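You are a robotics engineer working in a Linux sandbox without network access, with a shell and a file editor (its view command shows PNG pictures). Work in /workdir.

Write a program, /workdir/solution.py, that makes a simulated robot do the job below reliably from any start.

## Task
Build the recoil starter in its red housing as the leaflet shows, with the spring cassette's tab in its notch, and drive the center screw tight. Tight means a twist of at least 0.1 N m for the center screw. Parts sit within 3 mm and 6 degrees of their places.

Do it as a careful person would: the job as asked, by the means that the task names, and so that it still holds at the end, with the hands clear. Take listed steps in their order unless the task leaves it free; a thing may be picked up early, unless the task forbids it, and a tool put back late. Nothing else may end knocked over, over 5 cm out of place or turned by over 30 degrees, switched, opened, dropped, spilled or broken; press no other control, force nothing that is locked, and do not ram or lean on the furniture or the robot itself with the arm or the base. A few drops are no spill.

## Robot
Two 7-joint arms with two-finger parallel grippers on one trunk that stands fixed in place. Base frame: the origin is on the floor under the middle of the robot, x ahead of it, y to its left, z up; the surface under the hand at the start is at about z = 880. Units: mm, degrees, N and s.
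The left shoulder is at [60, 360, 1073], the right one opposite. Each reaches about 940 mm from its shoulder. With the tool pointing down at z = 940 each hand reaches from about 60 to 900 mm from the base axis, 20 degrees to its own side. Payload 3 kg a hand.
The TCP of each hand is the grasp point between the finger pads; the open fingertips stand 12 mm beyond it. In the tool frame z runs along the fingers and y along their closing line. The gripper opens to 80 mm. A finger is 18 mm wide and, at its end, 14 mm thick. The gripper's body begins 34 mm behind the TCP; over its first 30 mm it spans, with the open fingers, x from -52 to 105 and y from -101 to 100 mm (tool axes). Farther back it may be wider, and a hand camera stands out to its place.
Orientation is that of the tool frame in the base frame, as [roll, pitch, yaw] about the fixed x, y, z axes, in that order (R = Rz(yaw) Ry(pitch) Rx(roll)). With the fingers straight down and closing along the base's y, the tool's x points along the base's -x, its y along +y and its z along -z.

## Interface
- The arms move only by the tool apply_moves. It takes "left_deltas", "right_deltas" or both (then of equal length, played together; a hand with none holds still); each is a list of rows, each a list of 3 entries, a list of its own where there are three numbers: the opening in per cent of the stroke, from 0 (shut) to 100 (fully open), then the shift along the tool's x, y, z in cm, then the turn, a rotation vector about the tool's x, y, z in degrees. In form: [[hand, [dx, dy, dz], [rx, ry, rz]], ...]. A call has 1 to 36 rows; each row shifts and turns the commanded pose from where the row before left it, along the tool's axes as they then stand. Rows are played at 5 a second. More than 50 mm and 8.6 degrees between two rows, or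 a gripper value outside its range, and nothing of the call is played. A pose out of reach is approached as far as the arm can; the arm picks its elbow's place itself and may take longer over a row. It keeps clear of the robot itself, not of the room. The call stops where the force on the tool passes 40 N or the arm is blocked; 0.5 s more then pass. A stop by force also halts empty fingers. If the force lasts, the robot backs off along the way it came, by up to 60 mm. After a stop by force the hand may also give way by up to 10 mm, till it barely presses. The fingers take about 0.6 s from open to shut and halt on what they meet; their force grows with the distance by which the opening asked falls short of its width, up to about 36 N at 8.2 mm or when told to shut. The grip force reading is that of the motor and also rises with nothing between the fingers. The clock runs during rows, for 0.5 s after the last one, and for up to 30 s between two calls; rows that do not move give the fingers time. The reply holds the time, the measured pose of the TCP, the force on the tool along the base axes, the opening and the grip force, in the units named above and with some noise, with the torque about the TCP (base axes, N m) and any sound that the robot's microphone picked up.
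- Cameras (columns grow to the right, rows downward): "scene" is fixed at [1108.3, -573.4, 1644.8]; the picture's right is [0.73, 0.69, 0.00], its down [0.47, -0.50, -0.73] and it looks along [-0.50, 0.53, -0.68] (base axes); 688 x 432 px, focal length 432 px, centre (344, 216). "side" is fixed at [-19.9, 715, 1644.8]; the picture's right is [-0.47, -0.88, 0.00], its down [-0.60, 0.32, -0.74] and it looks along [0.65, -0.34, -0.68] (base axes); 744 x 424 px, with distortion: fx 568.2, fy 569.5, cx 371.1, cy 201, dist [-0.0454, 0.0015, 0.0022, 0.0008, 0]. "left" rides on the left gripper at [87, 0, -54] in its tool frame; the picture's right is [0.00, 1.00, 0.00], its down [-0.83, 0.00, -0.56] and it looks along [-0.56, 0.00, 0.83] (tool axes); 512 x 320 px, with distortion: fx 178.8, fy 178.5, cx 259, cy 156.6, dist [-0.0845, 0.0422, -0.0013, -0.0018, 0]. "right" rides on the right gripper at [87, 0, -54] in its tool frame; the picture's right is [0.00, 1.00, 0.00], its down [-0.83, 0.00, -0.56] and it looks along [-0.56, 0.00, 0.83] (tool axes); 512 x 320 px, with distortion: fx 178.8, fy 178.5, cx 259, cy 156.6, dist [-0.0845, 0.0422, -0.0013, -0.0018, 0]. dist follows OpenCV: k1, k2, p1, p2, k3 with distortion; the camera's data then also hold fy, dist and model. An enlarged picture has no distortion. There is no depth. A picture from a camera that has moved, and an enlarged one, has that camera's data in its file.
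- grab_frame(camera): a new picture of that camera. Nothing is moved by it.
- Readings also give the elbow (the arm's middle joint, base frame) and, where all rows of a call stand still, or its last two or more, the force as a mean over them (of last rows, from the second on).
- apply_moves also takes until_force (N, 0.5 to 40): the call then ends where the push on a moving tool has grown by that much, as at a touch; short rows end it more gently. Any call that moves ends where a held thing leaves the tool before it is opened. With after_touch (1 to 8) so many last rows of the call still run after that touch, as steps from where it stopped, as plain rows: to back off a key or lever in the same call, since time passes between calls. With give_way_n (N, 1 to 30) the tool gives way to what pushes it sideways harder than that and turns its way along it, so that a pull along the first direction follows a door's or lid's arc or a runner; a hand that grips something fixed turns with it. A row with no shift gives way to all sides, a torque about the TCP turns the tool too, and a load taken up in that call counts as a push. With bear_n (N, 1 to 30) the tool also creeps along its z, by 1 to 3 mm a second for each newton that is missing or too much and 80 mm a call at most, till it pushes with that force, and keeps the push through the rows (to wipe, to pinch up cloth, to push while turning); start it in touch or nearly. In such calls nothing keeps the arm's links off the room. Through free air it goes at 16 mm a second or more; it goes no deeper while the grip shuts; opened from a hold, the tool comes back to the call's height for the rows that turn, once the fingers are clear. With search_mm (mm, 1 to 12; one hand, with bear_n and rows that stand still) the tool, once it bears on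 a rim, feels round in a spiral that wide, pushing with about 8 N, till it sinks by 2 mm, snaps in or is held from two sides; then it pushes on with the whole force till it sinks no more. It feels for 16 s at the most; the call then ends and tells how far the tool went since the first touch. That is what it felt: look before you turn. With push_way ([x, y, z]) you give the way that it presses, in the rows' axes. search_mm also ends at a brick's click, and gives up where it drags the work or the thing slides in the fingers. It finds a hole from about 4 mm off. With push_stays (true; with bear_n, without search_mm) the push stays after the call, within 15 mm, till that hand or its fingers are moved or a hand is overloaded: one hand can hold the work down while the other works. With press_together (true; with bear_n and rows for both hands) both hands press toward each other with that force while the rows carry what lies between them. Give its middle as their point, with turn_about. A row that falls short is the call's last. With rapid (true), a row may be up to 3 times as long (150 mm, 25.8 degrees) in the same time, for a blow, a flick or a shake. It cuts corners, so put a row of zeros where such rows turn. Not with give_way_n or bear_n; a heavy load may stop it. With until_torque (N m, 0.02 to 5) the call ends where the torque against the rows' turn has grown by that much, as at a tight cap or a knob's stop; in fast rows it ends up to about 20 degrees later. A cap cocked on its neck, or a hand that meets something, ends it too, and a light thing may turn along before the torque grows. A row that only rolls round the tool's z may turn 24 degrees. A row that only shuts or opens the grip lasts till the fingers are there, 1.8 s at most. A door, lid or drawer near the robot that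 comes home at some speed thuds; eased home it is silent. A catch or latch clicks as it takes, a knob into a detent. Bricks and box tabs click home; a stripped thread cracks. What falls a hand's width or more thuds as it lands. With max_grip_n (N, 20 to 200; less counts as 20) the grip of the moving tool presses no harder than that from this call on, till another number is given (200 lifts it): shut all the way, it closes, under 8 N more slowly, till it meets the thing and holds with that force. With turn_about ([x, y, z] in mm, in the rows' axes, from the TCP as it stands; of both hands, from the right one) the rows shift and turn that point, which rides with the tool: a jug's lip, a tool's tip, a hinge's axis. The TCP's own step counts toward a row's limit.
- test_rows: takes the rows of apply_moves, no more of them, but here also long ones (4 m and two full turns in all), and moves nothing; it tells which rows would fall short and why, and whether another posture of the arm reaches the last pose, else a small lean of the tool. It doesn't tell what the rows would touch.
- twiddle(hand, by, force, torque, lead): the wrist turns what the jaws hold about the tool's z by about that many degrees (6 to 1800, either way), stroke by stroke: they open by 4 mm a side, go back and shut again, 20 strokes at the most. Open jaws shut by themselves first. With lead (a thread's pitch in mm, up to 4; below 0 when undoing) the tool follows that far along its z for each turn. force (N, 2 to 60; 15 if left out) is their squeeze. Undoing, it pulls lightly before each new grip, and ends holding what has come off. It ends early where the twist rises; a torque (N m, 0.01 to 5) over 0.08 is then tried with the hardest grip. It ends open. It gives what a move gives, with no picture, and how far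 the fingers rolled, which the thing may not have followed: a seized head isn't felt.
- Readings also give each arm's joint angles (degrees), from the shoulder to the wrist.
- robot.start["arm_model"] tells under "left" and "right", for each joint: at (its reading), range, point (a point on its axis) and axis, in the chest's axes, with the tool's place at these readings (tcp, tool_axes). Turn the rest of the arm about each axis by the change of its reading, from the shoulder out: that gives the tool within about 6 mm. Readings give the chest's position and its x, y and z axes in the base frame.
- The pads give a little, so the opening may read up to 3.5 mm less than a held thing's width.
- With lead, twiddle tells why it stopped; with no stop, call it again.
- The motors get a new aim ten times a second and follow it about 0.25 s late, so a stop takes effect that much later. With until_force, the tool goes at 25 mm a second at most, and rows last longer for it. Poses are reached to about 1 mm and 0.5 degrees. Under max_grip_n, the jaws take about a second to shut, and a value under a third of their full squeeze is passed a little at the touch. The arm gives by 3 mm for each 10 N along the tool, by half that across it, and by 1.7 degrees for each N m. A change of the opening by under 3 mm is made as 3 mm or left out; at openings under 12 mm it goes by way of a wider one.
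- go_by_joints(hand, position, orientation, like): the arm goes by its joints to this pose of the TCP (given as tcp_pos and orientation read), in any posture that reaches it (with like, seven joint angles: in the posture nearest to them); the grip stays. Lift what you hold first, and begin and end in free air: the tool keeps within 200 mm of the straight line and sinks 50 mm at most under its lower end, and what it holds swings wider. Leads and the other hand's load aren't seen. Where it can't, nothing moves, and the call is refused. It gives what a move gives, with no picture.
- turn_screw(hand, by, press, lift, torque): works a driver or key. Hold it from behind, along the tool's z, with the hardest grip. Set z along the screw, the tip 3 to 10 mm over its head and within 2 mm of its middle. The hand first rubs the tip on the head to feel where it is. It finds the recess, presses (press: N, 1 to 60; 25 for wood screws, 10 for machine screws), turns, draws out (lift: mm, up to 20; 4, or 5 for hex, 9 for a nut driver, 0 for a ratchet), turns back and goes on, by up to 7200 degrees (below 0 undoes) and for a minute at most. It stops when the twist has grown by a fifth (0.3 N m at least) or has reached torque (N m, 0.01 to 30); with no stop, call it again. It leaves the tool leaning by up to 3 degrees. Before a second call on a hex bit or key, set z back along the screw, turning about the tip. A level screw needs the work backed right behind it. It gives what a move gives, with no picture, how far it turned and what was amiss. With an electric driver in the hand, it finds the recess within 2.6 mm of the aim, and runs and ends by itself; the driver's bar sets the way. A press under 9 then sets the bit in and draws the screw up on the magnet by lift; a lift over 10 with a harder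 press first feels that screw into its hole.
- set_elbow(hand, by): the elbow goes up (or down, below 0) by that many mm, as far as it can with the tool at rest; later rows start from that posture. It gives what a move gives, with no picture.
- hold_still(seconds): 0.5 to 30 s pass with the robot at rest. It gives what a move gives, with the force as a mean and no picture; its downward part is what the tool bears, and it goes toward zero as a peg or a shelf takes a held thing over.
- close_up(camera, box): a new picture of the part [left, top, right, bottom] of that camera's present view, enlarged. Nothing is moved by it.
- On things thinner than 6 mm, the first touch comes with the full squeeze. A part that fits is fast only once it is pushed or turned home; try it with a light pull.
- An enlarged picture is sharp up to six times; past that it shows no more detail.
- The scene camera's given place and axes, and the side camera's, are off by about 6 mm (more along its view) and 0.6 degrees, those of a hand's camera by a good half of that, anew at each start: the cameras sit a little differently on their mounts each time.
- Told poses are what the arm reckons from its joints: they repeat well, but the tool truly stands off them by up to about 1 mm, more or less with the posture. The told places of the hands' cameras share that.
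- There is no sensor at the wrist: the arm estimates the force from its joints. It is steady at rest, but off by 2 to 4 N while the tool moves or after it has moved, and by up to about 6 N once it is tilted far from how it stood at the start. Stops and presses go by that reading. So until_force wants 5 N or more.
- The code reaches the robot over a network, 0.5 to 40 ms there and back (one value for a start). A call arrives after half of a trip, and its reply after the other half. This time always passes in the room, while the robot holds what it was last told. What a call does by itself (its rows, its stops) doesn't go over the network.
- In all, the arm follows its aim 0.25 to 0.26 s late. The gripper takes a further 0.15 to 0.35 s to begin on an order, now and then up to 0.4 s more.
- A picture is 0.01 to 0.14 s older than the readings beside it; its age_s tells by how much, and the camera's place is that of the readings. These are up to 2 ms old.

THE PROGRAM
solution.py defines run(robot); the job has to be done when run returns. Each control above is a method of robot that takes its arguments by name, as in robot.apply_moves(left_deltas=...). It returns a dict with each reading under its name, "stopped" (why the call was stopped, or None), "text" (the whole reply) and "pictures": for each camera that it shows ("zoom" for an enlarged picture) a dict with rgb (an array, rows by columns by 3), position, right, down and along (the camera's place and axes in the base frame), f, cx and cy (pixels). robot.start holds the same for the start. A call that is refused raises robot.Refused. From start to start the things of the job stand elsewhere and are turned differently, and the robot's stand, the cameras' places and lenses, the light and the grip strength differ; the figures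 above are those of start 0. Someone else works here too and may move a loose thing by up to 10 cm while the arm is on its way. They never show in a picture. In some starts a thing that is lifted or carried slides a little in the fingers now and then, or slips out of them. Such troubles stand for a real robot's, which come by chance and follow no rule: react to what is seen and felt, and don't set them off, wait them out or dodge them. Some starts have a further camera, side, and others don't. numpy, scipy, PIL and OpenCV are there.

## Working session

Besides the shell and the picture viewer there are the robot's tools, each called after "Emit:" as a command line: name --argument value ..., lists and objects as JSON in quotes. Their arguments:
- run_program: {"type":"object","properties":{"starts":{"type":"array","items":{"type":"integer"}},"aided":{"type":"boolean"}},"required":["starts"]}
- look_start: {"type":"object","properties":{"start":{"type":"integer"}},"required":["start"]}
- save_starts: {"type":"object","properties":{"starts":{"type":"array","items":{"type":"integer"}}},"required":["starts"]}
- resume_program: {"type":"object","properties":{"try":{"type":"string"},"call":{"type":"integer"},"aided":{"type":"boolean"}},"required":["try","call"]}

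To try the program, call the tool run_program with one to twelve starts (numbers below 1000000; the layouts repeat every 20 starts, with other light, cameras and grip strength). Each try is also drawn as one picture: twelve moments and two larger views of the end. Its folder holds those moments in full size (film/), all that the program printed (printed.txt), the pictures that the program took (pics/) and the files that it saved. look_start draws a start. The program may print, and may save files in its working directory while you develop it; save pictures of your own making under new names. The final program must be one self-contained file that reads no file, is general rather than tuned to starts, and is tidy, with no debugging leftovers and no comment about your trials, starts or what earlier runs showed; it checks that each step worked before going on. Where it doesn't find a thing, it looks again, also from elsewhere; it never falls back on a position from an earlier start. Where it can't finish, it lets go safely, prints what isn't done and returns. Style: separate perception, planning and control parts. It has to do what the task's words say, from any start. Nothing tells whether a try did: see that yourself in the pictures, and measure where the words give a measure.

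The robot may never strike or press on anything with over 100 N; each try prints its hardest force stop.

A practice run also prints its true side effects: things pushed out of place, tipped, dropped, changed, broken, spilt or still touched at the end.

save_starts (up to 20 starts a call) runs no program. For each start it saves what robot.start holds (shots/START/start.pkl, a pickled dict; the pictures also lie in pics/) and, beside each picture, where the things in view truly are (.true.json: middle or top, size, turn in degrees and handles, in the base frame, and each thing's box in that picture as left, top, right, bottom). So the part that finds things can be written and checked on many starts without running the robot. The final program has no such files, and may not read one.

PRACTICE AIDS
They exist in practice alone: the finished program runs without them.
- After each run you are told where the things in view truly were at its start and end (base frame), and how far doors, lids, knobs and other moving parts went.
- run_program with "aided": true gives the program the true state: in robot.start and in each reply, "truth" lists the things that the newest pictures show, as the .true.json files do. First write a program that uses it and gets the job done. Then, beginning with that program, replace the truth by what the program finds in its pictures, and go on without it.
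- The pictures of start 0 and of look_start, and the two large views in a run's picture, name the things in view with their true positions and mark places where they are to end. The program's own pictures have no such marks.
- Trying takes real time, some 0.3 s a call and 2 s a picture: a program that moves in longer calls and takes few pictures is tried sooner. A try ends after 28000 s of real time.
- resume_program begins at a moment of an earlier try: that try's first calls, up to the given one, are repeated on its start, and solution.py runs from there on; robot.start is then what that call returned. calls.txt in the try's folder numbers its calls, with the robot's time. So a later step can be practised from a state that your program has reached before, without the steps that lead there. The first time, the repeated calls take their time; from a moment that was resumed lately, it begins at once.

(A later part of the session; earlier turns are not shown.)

View /tmp/m.png

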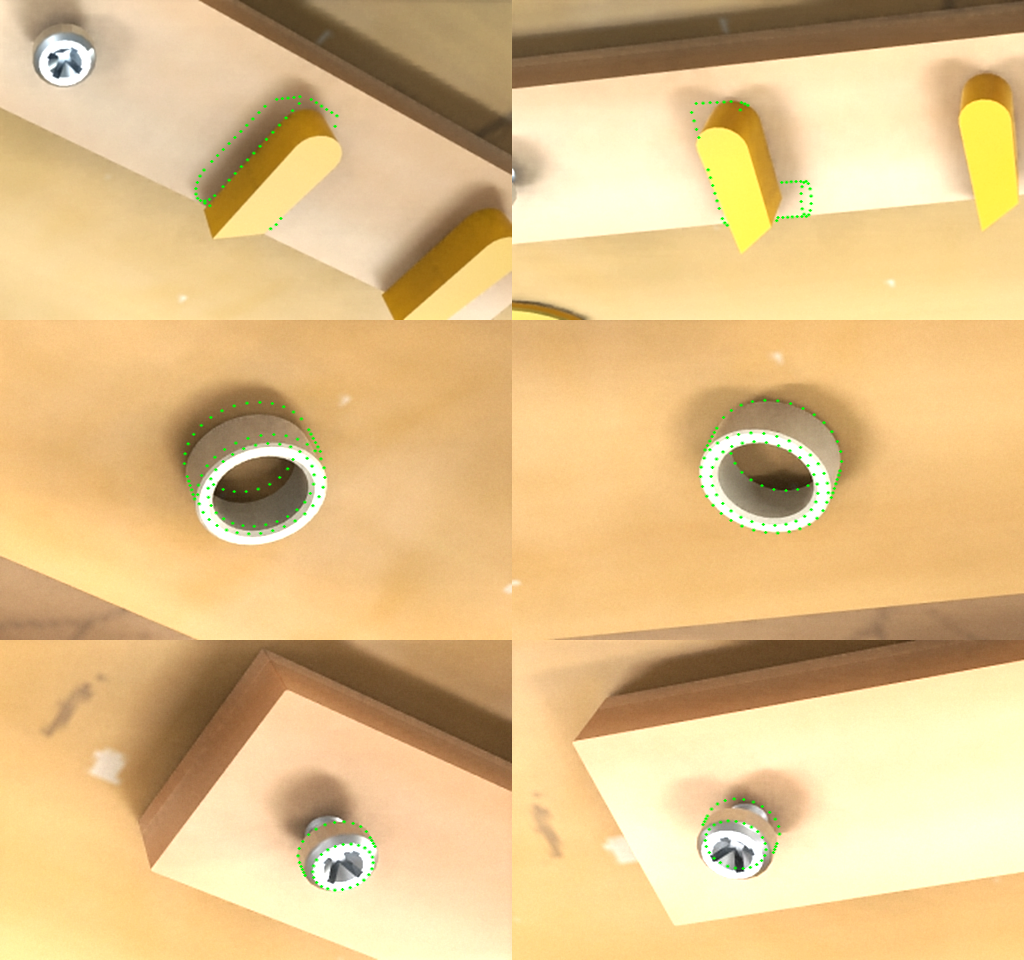

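```bash
cd /workdir; ls dev dev/src runs; wc dev/src/*; cat dev/build.sh; cat dev/src/a_geometry.py dev/src/b_models.py
```

```text
dev:
ba1.pkl
ba2.pkl
base.py
build.sh
c1.py
cal.pkl
cal0.pkl
carry.py
ds.py
e1.py
e10.py
e2.py
e3.py
e4.py
e5.py
e6.py
e7.py
e8.py
e9.py
edit.py
g1.py
g2.py
g3.py
g4.py
geo.py
hooks.py
lib.py
par.py
src

dev/src:
a_geometry.py
b_models.py
c_vision.py
d_plan.py
e_control.py

runs:
002_start2
003_start0
004_start0
005_start0
006_start0
007_start0
008_start0
009_start0
010_start0
011_start0
012_start0
013_start1
013_start3
014_start10
014_start2
014_start4
014_start5
014_start6
014_start7
014_start8
014_start9
015_start0
015_start2
016_start0
  251  1183  9641 dev/src/a_geometry.py
  223  1362  9947 dev/src/b_models.py
  333  2137 17728 dev/src/c_vision.py
  308  1832 15751 dev/src/d_plan.py
  530  2498 24149 dev/src/e_control.py
 1645  9012 77216 total
#!/bin/bash
# usage: build.sh [hook files...]
cd /workdir; cat dev/src/[a-z]_*.py "$@" > solution.py; python -c "import ast;ast.parse(open('solution.py').read())" && wc -l solution.py
"""Builds the recoil starter in its housing and drives the center screw tight.

The file has five parts: geometry, the models of the parts and of the hand,
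perception, planning and control.  Units are mm, degrees, N and N m; a pose is
a 4 x 4 matrix, in the base frame unless its name says otherwise.
"""
import itertools
from contextlib import suppress
from dataclasses import dataclass, field
from functools import partial

import cv2
import numpy as np
from scipy.spatial.transform import Rotation

# ---------------------------------------------------------------------------
# Geometry
# ---------------------------------------------------------------------------

X, Y, UP = np.eye(3)
inverse = np.linalg.inv


def length(vectors):
    return np.linalg.norm(vectors, axis=-1)


def unit(vectors):
    return vectors / (length(vectors)[..., None] + 1e-12)


def wrapped(angle, middle=0.0):
    """The same angle, within half a turn of the middle."""
    return (angle - middle + 180) % 360 - 180 + middle


def heading(angle):
    """The level unit vector, or vectors, at this azimuth."""
    angle = np.radians(angle)
    return np.stack([np.cos(angle), np.sin(angle), 0 * angle], -1)


def azimuth(vector):
    return np.degrees(np.arctan2(vector[..., 1], vector[..., 0]))


def angle_between(a, b):
    return np.degrees(np.arccos(np.clip(np.sum(unit(a) * unit(b), -1), -1, 1)))


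def pose(position=(0, 0, 0), turn=(0, 0, 0)):
    """The pose, or poses, with this position and rotation vector."""
    position, turn = np.broadcast_arrays(np.asarray(position, float), np.asarray(turn, float))
    result = np.tile(np.eye(4), position.shape[:-1] + (1, 1))
    result[..., :3, :3] = Rotation.from_rotvec(np.radians(turn)).as_matrix()
    result[..., :3, 3] = position
    return result


def spun(angle):
    """A turn, or turns, about z."""
    return pose(turn=np.multiply.outer(angle, UP))


def origin(frame):
    return frame[..., :3, 3]


def axis(frame):
    return frame[..., :3, 2]


def turn_of(frame):
    return Rotation.from_matrix(frame[..., :3, :3]).as_rotvec(degrees=True)


def tilt_of(frame):
    return angle_between(axis(frame), UP)


def placed(frame, points):
    """Points given in a frame, in the frame's parent."""
    return np.asarray(points) @ np.swapaxes(frame[..., :3, :3], -1, -2) + origin(frame)[..., None, :]


def point_in(frame, point):
    return frame[..., :3, :3] @ np.asarray(point, float) + origin(frame)


def shifted(frame, shift):
    return pose(shift) @ frame


def moved_to(frame, position):
    return shifted(frame, np.asarray(position, float) - origin(frame))


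def turned(frame, turn, pivot):
    """The frame after a turn, given in its parent's axes, about the pivot."""
    return pose(pivot, turn) @ shifted(frame, -np.asarray(pivot, float))


def swing(start, end):
    """The shortest rotation vector that takes one direction to another."""
    return unit(np.cross(start, end) + 1e-9 * X) * angle_between(start, end)[..., None]


def levelled(frame, pivot=(0, 0, 0)):
    """The frame set upright about one of its own points."""
    return turned(frame, swing(axis(frame), UP), point_in(frame, pivot))


def difference(a, b):
    """The distance and the angle between two poses."""
    return length(origin(a) - origin(b)), length(turn_of(inverse(a) @ b))


def pointing_down(position, yaw=0.0, lean=0.0):
    """A tool pose; at yaw 0 the camera is on the -x side, and a lean lowers the camera."""
    return pose(position, yaw * UP) @ pose(turn=(180 - lean) * Y)


class Solid:
    """An outline in the xy plane, drawn out along z from low to high."""

    def __init__(self, low, high, centre, reach):
        self.low, self.high, self.centre, self.reach = low, high, np.asarray(centre, float), reach

    def inset(self, xy):
        """How far inside the outline the points lie."""
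        raise NotImplementedError

    def depth(self, points):
        """How far inside the solid the points lie; below 0 outside."""
        z = points[..., 2]
        return np.minimum(self.inset(points[..., :2]), np.minimum(z - self.low, self.high - z))

    def hides(self, points, eye):
        """Which of the points the solid hides from the eye."""
        rays = eye - points
        climb = np.where(np.abs(rays[:, 2]) < 1e-6, 1e-6, rays[:, 2])
        slab = np.sort(([self.low, self.high] - points[:, 2:]) / climb[:, None], axis=1)
        run = length(rays[:, :2]) + 1e-6
        nearest = np.sum((self.centre - points[:, :2]) * rays[:, :2], axis=1) / run ** 2
        enter = np.maximum(np.maximum(slab[:, 0], nearest - self.reach / run), 0)
        leave = np.minimum(np.minimum(slab[:, 1], nearest + self.reach / run), 1)
        shares = np.linspace(enter, leave, 20, axis=1)[..., None]
        return (enter < leave) & (self.depth(points[:, None] + shares * rays[:, None]).max(1) > 0.1)


class Round(Solid):
    """A cylinder, or with a bore a tube."""

    def __init__(self, radius, low, high, bore=0.0, centre=(0, 0)):
        super().__init__(low, high, centre, radius)
        self.radius, self.bore = radius, bore

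    def inset(self, xy):
        away = length(xy - self.centre)
        return np.minimum(self.radius - away, away - self.bore) if self.bore else self.radius - away


class Prism(Solid):
    """A convex prism with its corners in order, either way round."""

    def __init__(self, corners, low, high):
        self.corners = np.array(corners, float)
        centre = self.corners.mean(0)
        super().__init__(low, high, centre, length(self.corners - centre).max())
        sides = np.roll(self.corners, -1, 0) - self.corners
        self.normals = unit(sides[:, ::-1] * [1, -1])
        self.normals *= np.sign(np.sum((self.corners - centre) * self.normals, 1))[:, None]

    def inset(self, xy):
        return np.min(np.sum(self.corners * self.normals, 1) - xy @ self.normals.T, -1)


def box(x, y, z):
    """A prism from its spans along the three axes."""
    return Prism([(x[0], y[0]), (x[1], y[0]), (x[1], y[1]), (x[0], y[1])], *z)


def circle(radius, z, count, faces=(1, 1), centre=(0, 0), arc=(0, 360)):
    """Edge samples on a circle.

    A sample is its point, its tangent and the normals of the two faces that
    meet there.  The faces are given as: outward (1), inward (-1) or no wall
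    (0), and upward (1) or downward (-1).
    """
    outward = heading(arc[0] + (np.arange(count) + 0.5) / count * (arc[1] - arc[0]))
    points = outward * radius + [*centre, z]
    return np.stack([points, np.cross(UP, outward), faces[0] * outward, faces[1] * UP + 0 * outward], 1)


def line(start, end, count, first=UP, second=UP):
    """Edge samples on a straight edge between faces with these normals."""
    start, end = np.array(start, float), np.array(end, float)
    points = start + (np.arange(count)[:, None] + 1) / (count + 1) * (end - start)
    return np.stack(np.broadcast_arrays(points, unit(end - start), first, second), 1)


def outline(prism, z, side, spacing, sides=None):
    """Edge samples round a prism's upper (1) or lower (-1) face."""
    ends = np.roll(prism.corners, -1, 0)
    return np.vstack([line([*prism.corners[k], z], [*ends[k], z],
                           max(1, round(length(ends[k] - prism.corners[k]) / spacing)),
                           [*prism.normals[k], 0], side * UP)
                      for k in sides or range(len(ends))])


def upright(prism, corner, count):
    """Edge samples along one corner of a prism."""
    xy = prism.corners[corner]
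    return line([*xy, prism.low], [*xy, prism.high], count,
                [*prism.normals[corner - 1], 0], [*prism.normals[corner], 0])


class Shape:
    """A rigid thing: its solids, its sharp edges and the cylinders whose flanks show."""

    def __init__(self, solids, edges=(), flanks=()):
        self.solids, self.flanks = solids, flanks
        self.edges = np.vstack([np.zeros((0, 4, 3)), *edges])
        lows = np.min([[*(s.centre - s.reach), s.low] for s in solids], 0)
        highs = np.max([[*(s.centre + s.reach), s.high] for s in solids], 0)
        cloud = np.random.default_rng(0).uniform(lows, highs, (20000, 3))
        depths = self.depth(cloud)
        self.core, self.hull = cloud[depths > 0.5][:30], cloud[(depths > -0.3) & (depths < 0.3)][:500]
        self.middle = (self.hull.min(0) + self.hull.max(0)) / 2
        self.radius = length(self.hull - self.middle).max()

    def depth(self, points):
        return np.max([solid.depth(points) for solid in self.solids], 0)

    def hides(self, points, eye):
        return np.any([solid.hides(points, eye) for solid in self.solids], 0)

    def contours(self, eyes, stride=1):
        """For each eye: points and tangents of all contours, and which of them face it."""
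        edges = self.edges[::stride]
        points, tangents = (np.broadcast_to(edges[:, k], (len(eyes), len(edges), 3)) for k in (0, 1))
        facing = np.maximum(*(eyes @ edges[:, k].T - np.sum(edges[:, 0] * edges[:, k], 1) for k in (2, 3))) > 1
        pieces = [(points, tangents, facing)]
        for solid, count in self.flanks:
            away = eyes[:, :2] - solid.centre
            spread = np.degrees(np.arccos(np.minimum(solid.radius / length(away), 1)))
            heights = np.linspace(solid.low, solid.high, max(1, count // stride) + 2)[1:-1, None] * UP
            for sign in (-1, 1):
                flank = (heading(azimuth(away) + sign * spread) * solid.radius + [*solid.centre, 0])[:, None] + heights
                pieces.append((flank, UP + 0 * flank, (spread[:, None] + 0 * flank[..., 0]) > 60))
        return tuple(np.concatenate(piece, 1) for piece in zip(*pieces))


# ---------------------------------------------------------------------------
# Models of the hand and of the parts
# ---------------------------------------------------------------------------

FINGERTIP = 12.0
FULL_OPENING = 80.0
FINGER_AXES = pose(turn=np.full(3, 120 / np.sqrt(3)))  # has its z along the tool's x


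def finger_shape(opening):
    """Both fingers at an opening, as the hand camera sees them, in FINGER_AXES."""
    solids, edges = [], []
    for side in (-1, 1):
        def at(x, outward, z):
            return side * (opening / 2 + outward), z, x

        for corners in ([(0, -5.3), (0, 9.8), (14.2, 9.8), (14.2, -5.3)], [(8.2, -5.3), (15, -5.3), (36, -34), (20, -34)]):
            solids.append(Prism([at(0, *corner)[:2] for corner in corners], -8.6, 8.6))
        for start, end, count in (((8.7, 9.39, -5.37), (8.7, 9.39, 8), 12),
                                  ((8.7, 14.32, -5.37), (8.7, 14.28, 8), 8),
                                  ((8.7, 2, 9.67), (8.7, 13, 9.89), 10),
                                  ((8.7, 1.5, -5.37), (8.7, 7.5, -5.37), 6),
                                  ((8.7, 8.01, -5.37), (-8.7, 8.01, -5.37), 10),
                                  ((-8.7, 1, -5.39), (-8.7, 7, -5.47), 8)):
            edges.append(line(at(*start), at(*end), count))
    return Shape(solids, edges)


def lattice(*values):
    return np.array(list(itertools.product(*values)), float)


def finger_points(opening):
    """Points all over both fingers, in the tool frame."""
    one = np.vstack([lattice((-8.7, -4.4, 0, 4.4, 8.7), (0, 7, 14), (-5, 0, 5, 10)),
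                     lattice((-7, -3.5, 0, 3.5, 7), (0, 6, 12), (FINGERTIP,)),
                     lattice((-10, 0, 10), (11, 24), (-15,)), lattice((-11, 0, 11), (18, 34), (-28,))]) + Y * opening / 2
    return np.vstack([one, one * [1, -1, 1]])


PALM_POINTS = np.vstack([lattice(np.linspace(-52, 52, 7), np.linspace(-100, 100, 11), (-34,)),
                         lattice((70, 88, 105), (-30, 0, 30), (-40,)),
                         lattice((-55, 0, 55), (-100, -50, 0, 50, 100), (-64,)),
                         lattice((-60, 0, 60), (-60, 0, 60), (-110, -160, -210))])


PULL_HANDLE = heading(60) * 105 + heading(150) * np.linspace(-25, 25, 9)[:, None] + 20 * UP


def housing_shape():
    """The origin is under the post, on the board; the notch faces -x."""
    post = Round(7.9, 5, 47)
    ears = [(angle, heading(angle)[:2] * 81.9) for angle in (0, 120, 240)]
    pull = Prism((heading(60) * [[98], [113], [113], [98]] + heading(150) * [[-35], [-35], [35], [35]])[:, :2], 5, 32)
    solids = [Round(74.9, 0, 5), Round(74.9, 5, 33.9, 71.2), Round(32.5, 5, 8.85, 28.6), post, Round(5, 46, 51.8), pull]
    edges = [circle(74.9, 33.9, 60), circle(71.2, 33.9, 60, (-1, 1)), circle(4.3, 52.15, 16), circle(3.05, 52.15, 12, (-1, 1)),
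             circle(28.56, 8.85, 24, (-1, 1), arc=(-165, 165)), circle(32.5, 8.85, 24, arc=(-165, 165))]
    for angle, centre in ears:
        solids += [Round(9.9, 30, 33.75, centre=centre), Round(3.5, 0, 38, centre=centre)]
        edges.append(circle(9.9, 33.75, 14, centre=centre, arc=(angle - 100, angle + 100)))
    for angle in range(0, 360, 15):
        edges += [line(*(heading(angle + side) * [[41.96], [64.91]] + 5.45 * UP), 2) for side in (-3.24, 3.24)]
        edges += [circle(radius, 5.45, 1, (0, 1), arc=(angle - 1, angle + 1)) for radius in (41.96, 64.91)]
    return Shape(solids, edges, [(post, 8)])


def cassette_shape():
    """The tab points along -x."""
    case, tab = Round(27.9, 0, 9.4, 8.6), box((-37.7, -26), (-4.55, 4.55), (0, 8.8))
    edges = [circle(27.87, 9.7, 40), circle(27.87, 0, 30, (1, -1)), circle(25.16, 10.1, 50, (0, 1)),
             circle(10.07, 10.1, 20, (0, 1)), outline(tab, 8.8, 1, 1.2, (0, 2, 3)), upright(tab, 0, 3), upright(tab, 3, 3)]
    return Shape([case, tab], edges, [(case, 4)])


PAWL_HOLE = np.array([8.16, 18.92])


def reel_shape():
    solids = [Round(57.9, 0, 13.3, 8.3), Round(28.9, 13.3, 22.75, 8.3)]
    edges = [circle(57.9, 13.3, 80), circle(28.9, 22.75, 40), circle(8.32, 22.75, 20, (-1, 1))]
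    return Shape(solids, edges + [circle(3.64, 22.75, 20, (-1, 1), side * PAWL_HOLE) for side in (-1, 1)])


def collar_shape():
    tube = Round(11.44, 0, 9.3, 8.59)
    edges = [circle(10.94, 9.67, 32), circle(9.13, 9.67, 28, (-1, 1)), circle(11.44, 0.3, 32, (1, -1)), circle(8.59, 0.3, 24, (-1, -1))]
    return Shape([tube], edges, [(tube, 6)])


def pawl_shape(with_pin):
    """The origin is where the pin leaves the body; the blade points along x."""
    heel, pin = Round(4.6, 0, 9.05), Round(3.5, -6.75, 0)
    blade = Prism([(0, -4.6), (24.95, -4.35), (19, 3.5), (0, 4.6)], 0, 9.05)
    edges = [upright(blade, 1, 6), upright(blade, 2, 4)]
    for z, side in ((0, -1), (9.05, 1)):
        edges += [circle(4.6, z, 10, (1, side), arc=(90, 270)), outline(blade, z, side, 1.9, (0, 1, 2))]
    if with_pin:
        return Shape([heel, blade, pin], edges + [circle(3.5, -6.75, 14, (1, -1))], [(heel, 6), (pin, 6)])
    return Shape([heel, blade], edges, [(heel, 6)])


def plate_shape():
    hub = Round(12.9, 2.3, 10.6, 3.9)
    edges = [circle(26.9, 2, 60), circle(26.9, 0, 30, (0, -1)), circle(12.9, 10.9, 36), circle(3.95, 10.9, 16, (-1, 1))]
    return Shape([Round(26.9, 0, 2), hub], edges, [(hub, 4)])


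def screw_shape(with_shank):
    """The origin is at the tip."""
    head, shank = Round(5.38, 13.7, 17.3), Round(3, 0, 13.7)
    edges = [circle(4.39, 17.8, 24), circle(5.38, 13.7, 24, (1, -1))]
    if with_shank:
        return Shape([head, shank], edges + [circle(3, 0.4, 14, (1, -1))], [(head, 4), (shank, 10)])
    return Shape([head], edges, [(head, 4)])


def driver_shape():
    """The origin is at the tip; z runs up the shaft."""
    flanks = [(Round(2.9, 4, 14.7), 10), (Round(2.7, 14.7, 100), 16), (Round(12.5, 106, 124), 8),
              (Round(15.3, 138, 146), 2), (Round(16.1, 156, 194), 14)]
    solids = [Round(2.4, 0.8, 100), Round(11.8, 101, 205), Round(15.3, 140, 200)]
    edges = [circle(1, 0.6, 6, (1, -1)), circle(2.6, 14.75, 8, (1, 0)), circle(12.1, 125.6, 20, (1, 0)), circle(15.9, 191.3, 24, (1, 0))]
    return Shape(solids, edges, flanks)


# The board that the housing is pegged to, with the rack for the pawls and the screw, in the housing's frame.
JOB_BOARD = Shape([box((-112, 112), (-345, 345), (-9, 0)), box((-16, 16), (-265, -135), (0, 13))])


# Colours are judged against the fingers' white, by the logarithms of red over
# green, of green over blue and of green itself.

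def red(redness, yellowness, lightness):
    return redness > 0.45


def green(redness, yellowness, lightness):
    return (redness < -0.15) & (yellowness > 0.12)


def yellow(redness, yellowness, lightness):
    return (yellowness > 0.55) & (redness < 0.5)


def grey(redness, yellowness, lightness):
    return (np.abs(redness) < 0.13) & (np.abs(yellowness) < 0.16)


def black(redness, yellowness, lightness):
    return grey(redness, yellowness, lightness) & (lightness < -0.55)


def silver(redness, yellowness, lightness):
    return grey(redness, yellowness, lightness) & (lightness > -0.6)


def ivory(redness, yellowness, lightness):
    return (redness > -0.03) & (redness < 0.16) & (yellowness > -0.02) & (yellowness < 0.22) & (lightness > -0.75)


def steel_blue(redness, yellowness, lightness):
    return (redness < 0.02) & (redness > -0.2) & (yellowness < -0.03)


def handle_colours(*tones):
    return green(*tones) | grey(*tones)


@dataclass
class Jaw:
    """A way to pinch a part.

    It has the point between the pads, the closing direction (None: any across
    the part's axis), the width, and how far the tool may lean from the axis.
    """
    point: tuple
    direction: tuple
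    width: float
    lean: float = 180


@dataclass(eq=False)
class Part:
    """A kind of thing, and what the program knows about it."""
    name: str
    shape: Shape
    colour: object
    period: float        # it is the same after this turn about z; 0 if it is round
    rests: list          # its own directions that may point up when it lies about
    jaws: list = ()
    entry: float = 0     # how far it slides in its fit until it is seated
    standing: Shape = None  # what shows of it when it stands upright, if that needs a hole
    mark: tuple = None   # colour, middle and radius of the patch by which it is spotted from afar

    def __post_init__(self):
        self.mark = self.mark or (self.colour, self.shape.middle, self.shape.radius)

    def at_rest(self, frame):
        """What shows of the part when it rests in this pose."""
        return self.standing if self.standing and tilt_of(frame) < 10 else self.shape


HOUSING = Part('housing', housing_shape(), red, 360, [UP], mark=(red, (0, 0, 20), 75))
CASSETTE = Part('spring cassette', cassette_shape(), steel_blue, 360, [UP], [Jaw((0, 0, 8), None, 56)], 47,
                mark=(steel_blue, (0, 0, 10), 25))
REEL = Part('rope reel', reel_shape(), black, 180, [UP], [Jaw((0, 0, 20.5), None, 57.8)], 37)
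COLLAR = Part('friction collar', collar_shape(), ivory, 0, [UP, X], [Jaw((0, 0, 8), None, 22.9)], 14)
PAWL = Part('pawl', pawl_shape(True), yellow, 360, [UP, Y, -Y, -UP],
            [Jaw((10.2, -2.1, 7), heading(-10), 30, 30), Jaw((14, 0, 4.5), UP, 9.1), Jaw((0, 0, -4.5), None, 7)], 8,
            pawl_shape(False), mark=(yellow, (9, 0, 4), 10))
PLATE = Part('friction plate', plate_shape(), yellow, 0, [UP, -UP], [Jaw((0, 0, 9), None, 25.8)], 4)
SCREW = Part('center screw', screw_shape(True), silver, 0, [UP, X + 0.17 * UP, -UP],
             [Jaw((0, 0, 16), None, 10.8), Jaw((0, 0, 4), None, 6)], 8, screw_shape(False), mark=(silver, (0, 0, 15), 6))
DRIVER = Part('screwdriver', driver_shape(), handle_colours, 0, [X + 0.05 * UP], [Jaw((0, 0, 168), None, 32.5)],
              mark=(green, (0, 0, 113), 12))

DRIVING_JAW = Jaw((0, 0, 168), None, 32.5, 50)

PLATE_TOP = 10.9
HEAD_UNDERSIDE, HEAD_TOP = 13.7, 17.8
PITCH = 1.0
```

```bash
cd /workdir; cat dev/src/c_vision.py
```

```text
# ---------------------------------------------------------------------------
# Perception: pictures in, poses out
# ---------------------------------------------------------------------------

def camera_pose(picture):
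    """A picture's told camera pose: x to the right, y down, z along the view."""
    axes = np.column_stack([picture['right'], picture['down'], picture['along']])
    return pose(picture['position'], Rotation.from_matrix(axes).as_rotvec(degrees=True))


class View:
    """An undistorted picture, where it was taken from, and what stood in the way."""

    def __init__(self, picture, camera, white=None, blinds=()):
        self.rgb = picture['rgb'].astype(np.float32)
        self.focal, self.centre = picture['f'], np.array([picture['cx'], picture['cy']])
        self.size = np.array(self.rgb.shape[1::-1])
        self.camera, self.white, self.blinds = camera, white, list(blinds)
        self.tone = cv2.GaussianBlur(np.log(self.rgb + 25), (0, 0), 0.8)
        self.maps = {}

    @property
    def eye(self):
        return origin(self.camera)

    def pixels(self, points):
        local = (points - self.eye) @ self.camera[:3, :3]
        return self.centre + self.focal * local[..., :2] / np.maximum(local[..., 2:], 1)

    def rays(self, pixels):
        flat = (np.asarray(pixels, float) - self.centre) / self.focal
        return np.concatenate([flat, 1 + 0 * flat[..., :1]], -1) @ self.camera[:3, :3].T

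    def on_level(self, pixels, height):
        """The points at this height that the pixels show."""
        rays = self.rays(pixels)
        return self.eye + rays * ((height - self.eye[2]) / np.minimum(rays[..., 2], -0.05))[..., None]

    def scale(self, point):
        """Pixels per mm at a point."""
        return self.focal / max((point - self.eye) @ axis(self.camera), 20)

    def within(self, pixels, border=2):
        return np.all((pixels > border) & (pixels < self.size - border), -1)

    def lookup(self, image, pixels):
        cells = np.clip(pixels, 0, self.size - 1).astype(int)
        return image[cells[..., 1], cells[..., 0]]

    def unblocked(self, points, others=()):
        """Which points neither the fingers nor these other things hide."""
        free = np.ones(len(points), bool)
        for shape, frame in [*self.blinds, *others]:
            back = inverse(frame)
            free &= ~shape.hides(placed(back, points), point_in(back, self.eye))
        return free

    def open_map(self):
        """The pixels that the fingers leave free."""
        if 'open' not in self.maps:
            image = np.ones(self.rgb.shape[:2], np.uint8)
            for shape, frame in self.blinds:
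                for solid in shape.solids:
                    corners = [[*xy, z] for xy in solid.corners for z in (solid.low, solid.high)]
                    cv2.fillConvexPoly(image, cv2.convexHull(self.pixels(placed(frame, corners)).astype(np.int32)), 0)
            self.maps['open'] = cv2.erode(image, np.ones((5, 5), np.uint8)) > 0
        return self.maps['open']

    def edge_map(self, blur):
        """Per pixel, how sure an edge is there, as a vector at twice the angle of its normal."""
        blur = 2 ** round(np.log2(max(blur, 1)))
        if blur not in self.maps:
            tone = cv2.GaussianBlur(self.tone, (0, 0), blur / 2) if blur > 1 else self.tone
            du, dv = (cv2.Sobel(tone, cv2.CV_32F, *order) * (blur + 1) / 8 for order in ((1, 0), (0, 1)))
            double = np.dstack([np.sum(du * du - dv * dv, 2), np.sum(2 * du * dv, 2)])
            strength = np.sqrt(length(double))[..., None]
            sure = unit(double) * strength / (strength + 0.09)
            self.maps[blur] = cv2.GaussianBlur(sure, (0, 0), blur / 3)
        return self.maps[blur]

    def colour_map(self, colour):
        """Per pixel, whether it may belong to a thing of this colour."""
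        if colour not in self.maps:
            red, green, blue = np.moveaxis(np.log((cv2.GaussianBlur(self.rgb, (0, 0), 1) + 8) / self.white), 2, 0)
            self.maps[colour] = (colour(red - green, green - blue, green) & self.open_map()).astype(np.float32)
        return self.maps[colour]

    def nearest_edges(self, pixels, normals, reach):
        """Along each normal, the offset to the likeliest edge, and that edge's weight."""
        steps = np.arange(-reach - 1, reach + 1.01, 0.5)
        across = pixels[:, None] + steps[:, None] * normals[:, None] - 0.5
        along = normals[:, None, ::-1] * [1, -1]
        profile = np.mean([cv2.remap(self.tone, (across + k * along).astype(np.float32), None, cv2.INTER_LINEAR,
                                     borderMode=cv2.BORDER_REPLICATE) for k in (-1.5, 0, 1.5)], 0)
        slope = length(profile[:, 2:] - profile[:, :-2])
        before, here, after = slope[:, :-2], slope[:, 1:-1], slope[:, 2:]
        steps = steps[2:-2]
        merit = np.sqrt(here) * ((here >= after) & (here > before)) * np.exp(-(steps / reach) ** 2)
        best = merit.argmax(1)
        before, here, after = (values[np.arange(len(best)), best] for values in (before, here, after))
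        offsets = steps[best] + np.clip((before - after) / np.minimum(before - 2 * here + after, -1e-9), -1, 1) / 4
        return offsets, (merit.max(1) > 0.1) * np.minimum(1, here / 0.06)


def likeness(shape, frames, view, blur, colour=None, stride=1):
    """How well the shape, at each of many poses, lies on a view's edges and colours: 0 to 1."""
    eyes = np.einsum('nij,ni->nj', frames[:, :3, :3], view.eye - origin(frames))
    points, tangents, facing = shape.contours(eyes, stride)
    pixels = view.pixels(placed(frames, points))
    du, dv = np.moveaxis(unit(view.pixels(placed(frames, points + 0.1 * tangents)) - pixels), -1, 0)
    edge = view.lookup(view.edge_map(blur * view.scale(origin(frames).mean(0))), pixels)
    agreement = np.maximum(edge[..., 0] * (dv * dv - du * du) - edge[..., 1] * 2 * du * dv, -0.1)
    shown = view.within(pixels) & view.lookup(view.open_map(), pixels)
    score = np.sum(facing * np.where(shown, agreement, 0.15), 1) / np.maximum(facing.sum(1), 1)
    if colour:
        pixels = view.pixels(placed(frames, shape.core))
        shown = view.within(pixels) & view.lookup(view.open_map(), pixels)
        score *= 0.2 + 0.8 * np.where(shown, view.lookup(view.colour_map(colour), pixels), 0.6).mean(1)
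    return score


def climb(shape, frames, views, spread, colour=None, rounds=6, crowd=400):
    """Random search from these poses for the likest one.

    The spread gives the first steps: shifts along and turns about the base axes.
    Returns the pose and its likeness.
    """
    random = np.random.default_rng(1)
    spread = np.array(spread, float)
    for step in np.geomspace(1, min(0.15, 0.5 / spread[0]), rounds):
        parents = frames[random.integers(len(frames), size=crowd)]
        change = random.normal(size=(crowd, 6)) * spread * step
        middles = point_in(parents, shape.middle)
        frames = np.vstack([frames, pose(middles + change[:, :3], change[:, 3:]) @ shifted(parents, -middles)])
        blur = max(spread[0] * step * 0.8, 0.35)
        scores = np.mean([likeness(shape, frames, view, blur, colour, 2) for view in views], 0)
        frames = frames[np.argsort(-scores)[:crowd // 20]]
    return frames[0], scores.max()


@dataclass
class Fit:
    """A fitted pose, and the share of the expected contours that were found on it."""
    pose: np.ndarray
    support: float


def visible_contours(shape, frame, view, others):
    eye = point_in(inverse(frame), view.eye)
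    points, tangents, facing = (piece[0] for piece in shape.contours(eye[None]))
    points, tangents = points[facing], tangents[facing] @ frame[:3, :3].T
    world = placed(frame, points)
    keep = view.within(view.pixels(world), 4) & ~shape.hides(points, eye) & view.unblocked(world, others)
    return points[keep], unit(view.pixels(world + 0.1 * tangents) - view.pixels(world))[keep, ::-1] * [1, -1]


def fit(sights, frame, slack, others=(), reaches=(2.0, 1.0, 0.6, 0.4), pivot=(0, 0, 0), expected=None):
    """Draws a pose onto the edges in some views.

    The sights are pairs of shape and view.  The slack is how far the pose may
    be from the expected one, along and about the shape's own axes at the pivot.
    """
    anchor = inverse((frame if expected is None else expected) @ pose(pivot))
    slack = np.maximum(slack, 1e-3)
    misses, weights = np.zeros(0), np.zeros(0)
    for reach in reaches:
        targets = []
        for shape, view in sights:
            points, normals = visible_contours(shape, frame, view, others)
            if len(points):
                pixels = view.pixels(placed(frame, points))
                span = max(2, round(reach * view.scale(point_in(frame, shape.middle))))
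                offsets, weight = view.nearest_edges(pixels, normals, span)
                targets.append((view, points, normals, np.sum(pixels * normals, 1) + offsets, weight, span))
        for _ in range(4 if targets else 0):
            slopes, misses, weights, robust = [], [], [], []
            for view, points, normals, target, weight, span in targets:
                world = placed(frame, points)
                pixels = view.pixels(world)
                pull = np.column_stack([normals * view.focal, -np.sum(normals * (pixels - view.centre), 1)])
                pull = pull @ view.camera[:3, :3].T @ frame[:3, :3] / ((world - view.eye) @ axis(view.camera))[:, None]
                slopes.append(np.hstack([pull, np.radians(np.cross(points - pivot, pull))]))
                misses.append(target - np.sum(pixels * normals, 1))
                weights.append(weight)
                robust.append(weight / (1 + (misses[-1] / max(0.6, span / 4)) ** 2))
            slopes, misses, weights, robust = map(np.concatenate, (slopes, misses, weights, robust))
            away = anchor @ frame @ pose(pivot)
            away = np.r_[origin(away), turn_of(away)]
            trust = robust / 2
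            step = np.linalg.solve(slopes.T * trust @ slopes + np.diag(slack ** -2.0),
                                   slopes.T @ (trust * misses) - away / slack ** 2)
            frame = frame @ pose(step[:3] + pivot, step[3:]) @ pose(-np.asarray(pivot))
    return Fit(frame, np.sum(weights * (np.abs(misses) < 1.2)) / max(len(misses), 25))


def calibrate(pictures, openings, told_mount):
    """A hand camera's true pose on the tool and its white, from pictures of the fingers."""
    sights = [(finger_shape(opening), View(picture, told_mount)) for picture, opening in zip(pictures, openings)]
    frames = pose(lattice(*[np.arange(-12, 13)] * 3)) @ FINGER_AXES
    frame = frames[np.argmax(sum(likeness(shape, frames, view, 1, stride=2) for shape, view in sights))]
    found = fit(sights, frame, [5, 5, 5, 0.35, 0.35, 0.35], reaches=(1, 0.6, 0.4, 0.3, 0.3),
                pivot=point_in(inverse(frame), origin(told_mount)))
    view, backs = sights[-1][1], lattice(np.array([-1, 1]) * (openings[-1] / 2 + 11.8), range(-3, 8), (8.7,))
    white = np.median(view.lookup(view.rgb, view.pixels(placed(found.pose, backs))), 0) + 8
    return FINGER_AXES @ inverse(found.pose) @ told_mount, white, found.support


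def patches(part, view, level):
    """The pixels about which the part's colour gathers at the part's size, strongest first."""
    colour, _, radius = part.mark
    size = radius * view.scale(view.on_level(view.size / 2, level))
    shrink = max(1.0, size / 6)
    image = cv2.resize(view.colour_map(colour), None, fx=1 / shrink, fy=1 / shrink, interpolation=cv2.INTER_AREA)
    size /= shrink
    mass = cv2.GaussianBlur(image, (0, 0), size * 0.6) - cv2.GaussianBlur(image, (0, 0), size * 1.6)
    rows, columns = np.nonzero((mass > 0.07) & (mass >= cv2.dilate(mass, np.ones((int(size) * 2 + 1,) * 2))))
    order = np.argsort(-mass[rows, columns])
    return (np.column_stack([columns, rows])[order] + 0.5) * shrink


def resting(part, rest):
    """The part's shape and its poses, turned all ways, with this direction up and its mark over the origin."""
    frame = pose(turn=swing(unit(rest), UP))
    shape = part.at_rest(frame)
    frame = shifted(frame, -point_in(frame, part.mark[1]) * [1, 1, 0] - placed(frame, part.shape.hull)[:, 2].min() * UP)
    return shape, frame[None] if part.period == 0 and abs(rest[2]) == 1 else spun(np.arange(0, 360, 5)) @ frame


def unlikeliness(frame):
    """A thing is taken to be upside down only on clear evidence."""
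    return 0.25 if tilt_of(frame) > 135 else 0.0


def clashes(part, frame, others):
    """Whether the part in this pose would be inside one of the other things."""
    core = placed(frame, part.at_rest(frame).core)
    return any(np.mean(shape.depth(placed(inverse(place), core)) > 0) > 0.3 for shape, place in others)


def guess(part, view, level, others):
    """Poses at which a wide view may show the part, each with its likeness, best first."""
    guesses = []
    stray = max(2.0, part.mark[2] / 5)
    for pixel in patches(part, view, level)[:10]:
        ray = view.on_level(pixel, np.linspace(level + 70, level, 36))
        beneath = ray[np.argmin(np.r_[view.unblocked(ray, others)[:-1], False])]
        found = []
        for rest in part.rests:
            shape, frames = resting(part, rest)
            height = point_in(frames[0], part.mark[1])[2]
            frames = shifted(frames, view.on_level(pixel, beneath[2] + height) - height * UP)
            frame, score = climb(shape, frames, [view], [stray, stray, 5, 0, 0, 10], part.colour)
            found.append((frame, score - unlikeliness(frame)))
        guesses.append(max(found, key=lambda pair: pair[1]))
    return sorted((pair for pair in guesses if not clashes(part, pair[0], others)), key=lambda pair: -pair[1])


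def refine(shape, views, frame, others, slack, expected=None):
    """Fits a shape that is near this pose; the slack is for shift, height, tilt and spin.

    The arm's own error differs a little from view to view, so the support is
    taken from each view by itself.
    """
    shift, height, tilt, spin = slack
    found = fit([(shape, view) for view in views], frame, [shift, shift, height, tilt, tilt, spin], others,
                (1.5, 1.0, 0.6, 0.4), shape.middle, expected)
    if length(views[0].eye - views[-1].eye) > 5:
        found.support = np.mean([fit([(shape, view)], found.pose, [0.3] * 6, others, (0.8, 0.4), shape.middle).support
                                 for view in views])
    return found


def track(shape, views, frame, others, slack):
    """Follows a shape that is expected at this pose but may have moved by a few times the slack."""
    shift, height, tilt, spin = slack
    near = refine(shape, views, frame, others, slack)
    start, _ = climb(shape, frame[None], views, np.array([shift, shift, height, tilt, tilt, spin]) * 1.5)
    if spin == 0:
        start = moved_to(turned(frame, swing(axis(frame), axis(start)), origin(frame)), origin(start))
    far = refine(shape, views, start, others, slack, start)
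    return far if far.support > near.support + 0.04 else near


def align(views, shape, frame, others):
    """Moves the cameras of views from one place, so that they show the shape at just this pose."""
    found = track(shape, views, frame, others, (1.5, 1.5, 0.3, 0.5))
    for view in views if found.support > 0.4 else ():
        view.camera = frame @ inverse(found.pose) @ view.camera


def respun(part, views, found, others):
    """Checks a fit's spin, which only small features may show, against all others."""
    if not part.period:
        return found
    shape, pivot = part.at_rest(found.pose), np.asarray(part.mark[1], float)
    frames = found.pose @ pose(pivot) @ spun(np.arange(15, part.period - 14, 1.5)) @ pose(-pivot)
    start = frames[np.argmax(sum(likeness(shape, frames, view, 0.8) for view in views))]
    start, _ = climb(shape, start[None], views, [1.5, 1.5, 1.5, 0, 0, 3], rounds=4, crowd=200)
    other = refine(shape, views, start, others, (2, 2, 0.5, 4))
    return other if other.support > found.support + 0.03 else found


def unspun(part, frame):
    """Of a round part's equivalent poses, the one with its x uppermost, or ahead when it is upright."""
    if part.period:
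        return frame
    return frame @ spun(azimuth((UP if 20 < tilt_of(frame) < 160 else X) @ frame[:3, :3]))


def identify(part, views, frame, others):
    """The pose of a part that lies about there, however it lies, from enlarged views."""
    mark = point_in(frame, part.mark[1])
    marks = mark + unit(mark - views[0].eye) * np.linspace(-20, 20, 9)[:, None]
    stray = max(2.5, part.mark[2] / 8)
    results = []
    for rest in part.rests:
        shape, frames = resting(part, rest)
        frames = np.vstack([shifted(frames, point - point_in(frames[0], part.mark[1])) for point in marks])
        for tilt in (0, 12):
            start, score = climb(shape, frames, views, [stray, stray, stray, tilt, tilt, 10], part.colour, 7, 600)
            found = refine(part.at_rest(start), views, start, others, (3, 3, tilt + 0.2, 5 * (part.period > 0 or rest[2] < 1)))
            if not clashes(part, found.pose, others):
                results.append((found.support + score - unlikeliness(start) - tilt / 120, Fit(unspun(part, found.pose), found.support)))
    return respun(part, views, max(results, key=lambda result: result[0])[1], others) if results else Fit(frame, 0.0)


def oriented_housing(views, frame):
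    """Of the housing's three like-looking poses, the one with its black pull handle in place."""
    frames = frame @ spun([0, 120, 240])
    dark = sum(view.lookup(view.colour_map(black), view.pixels(placed(frames, PULL_HANDLE))).mean(1) for view in views)
    return frames[np.argmax(dark)]
```

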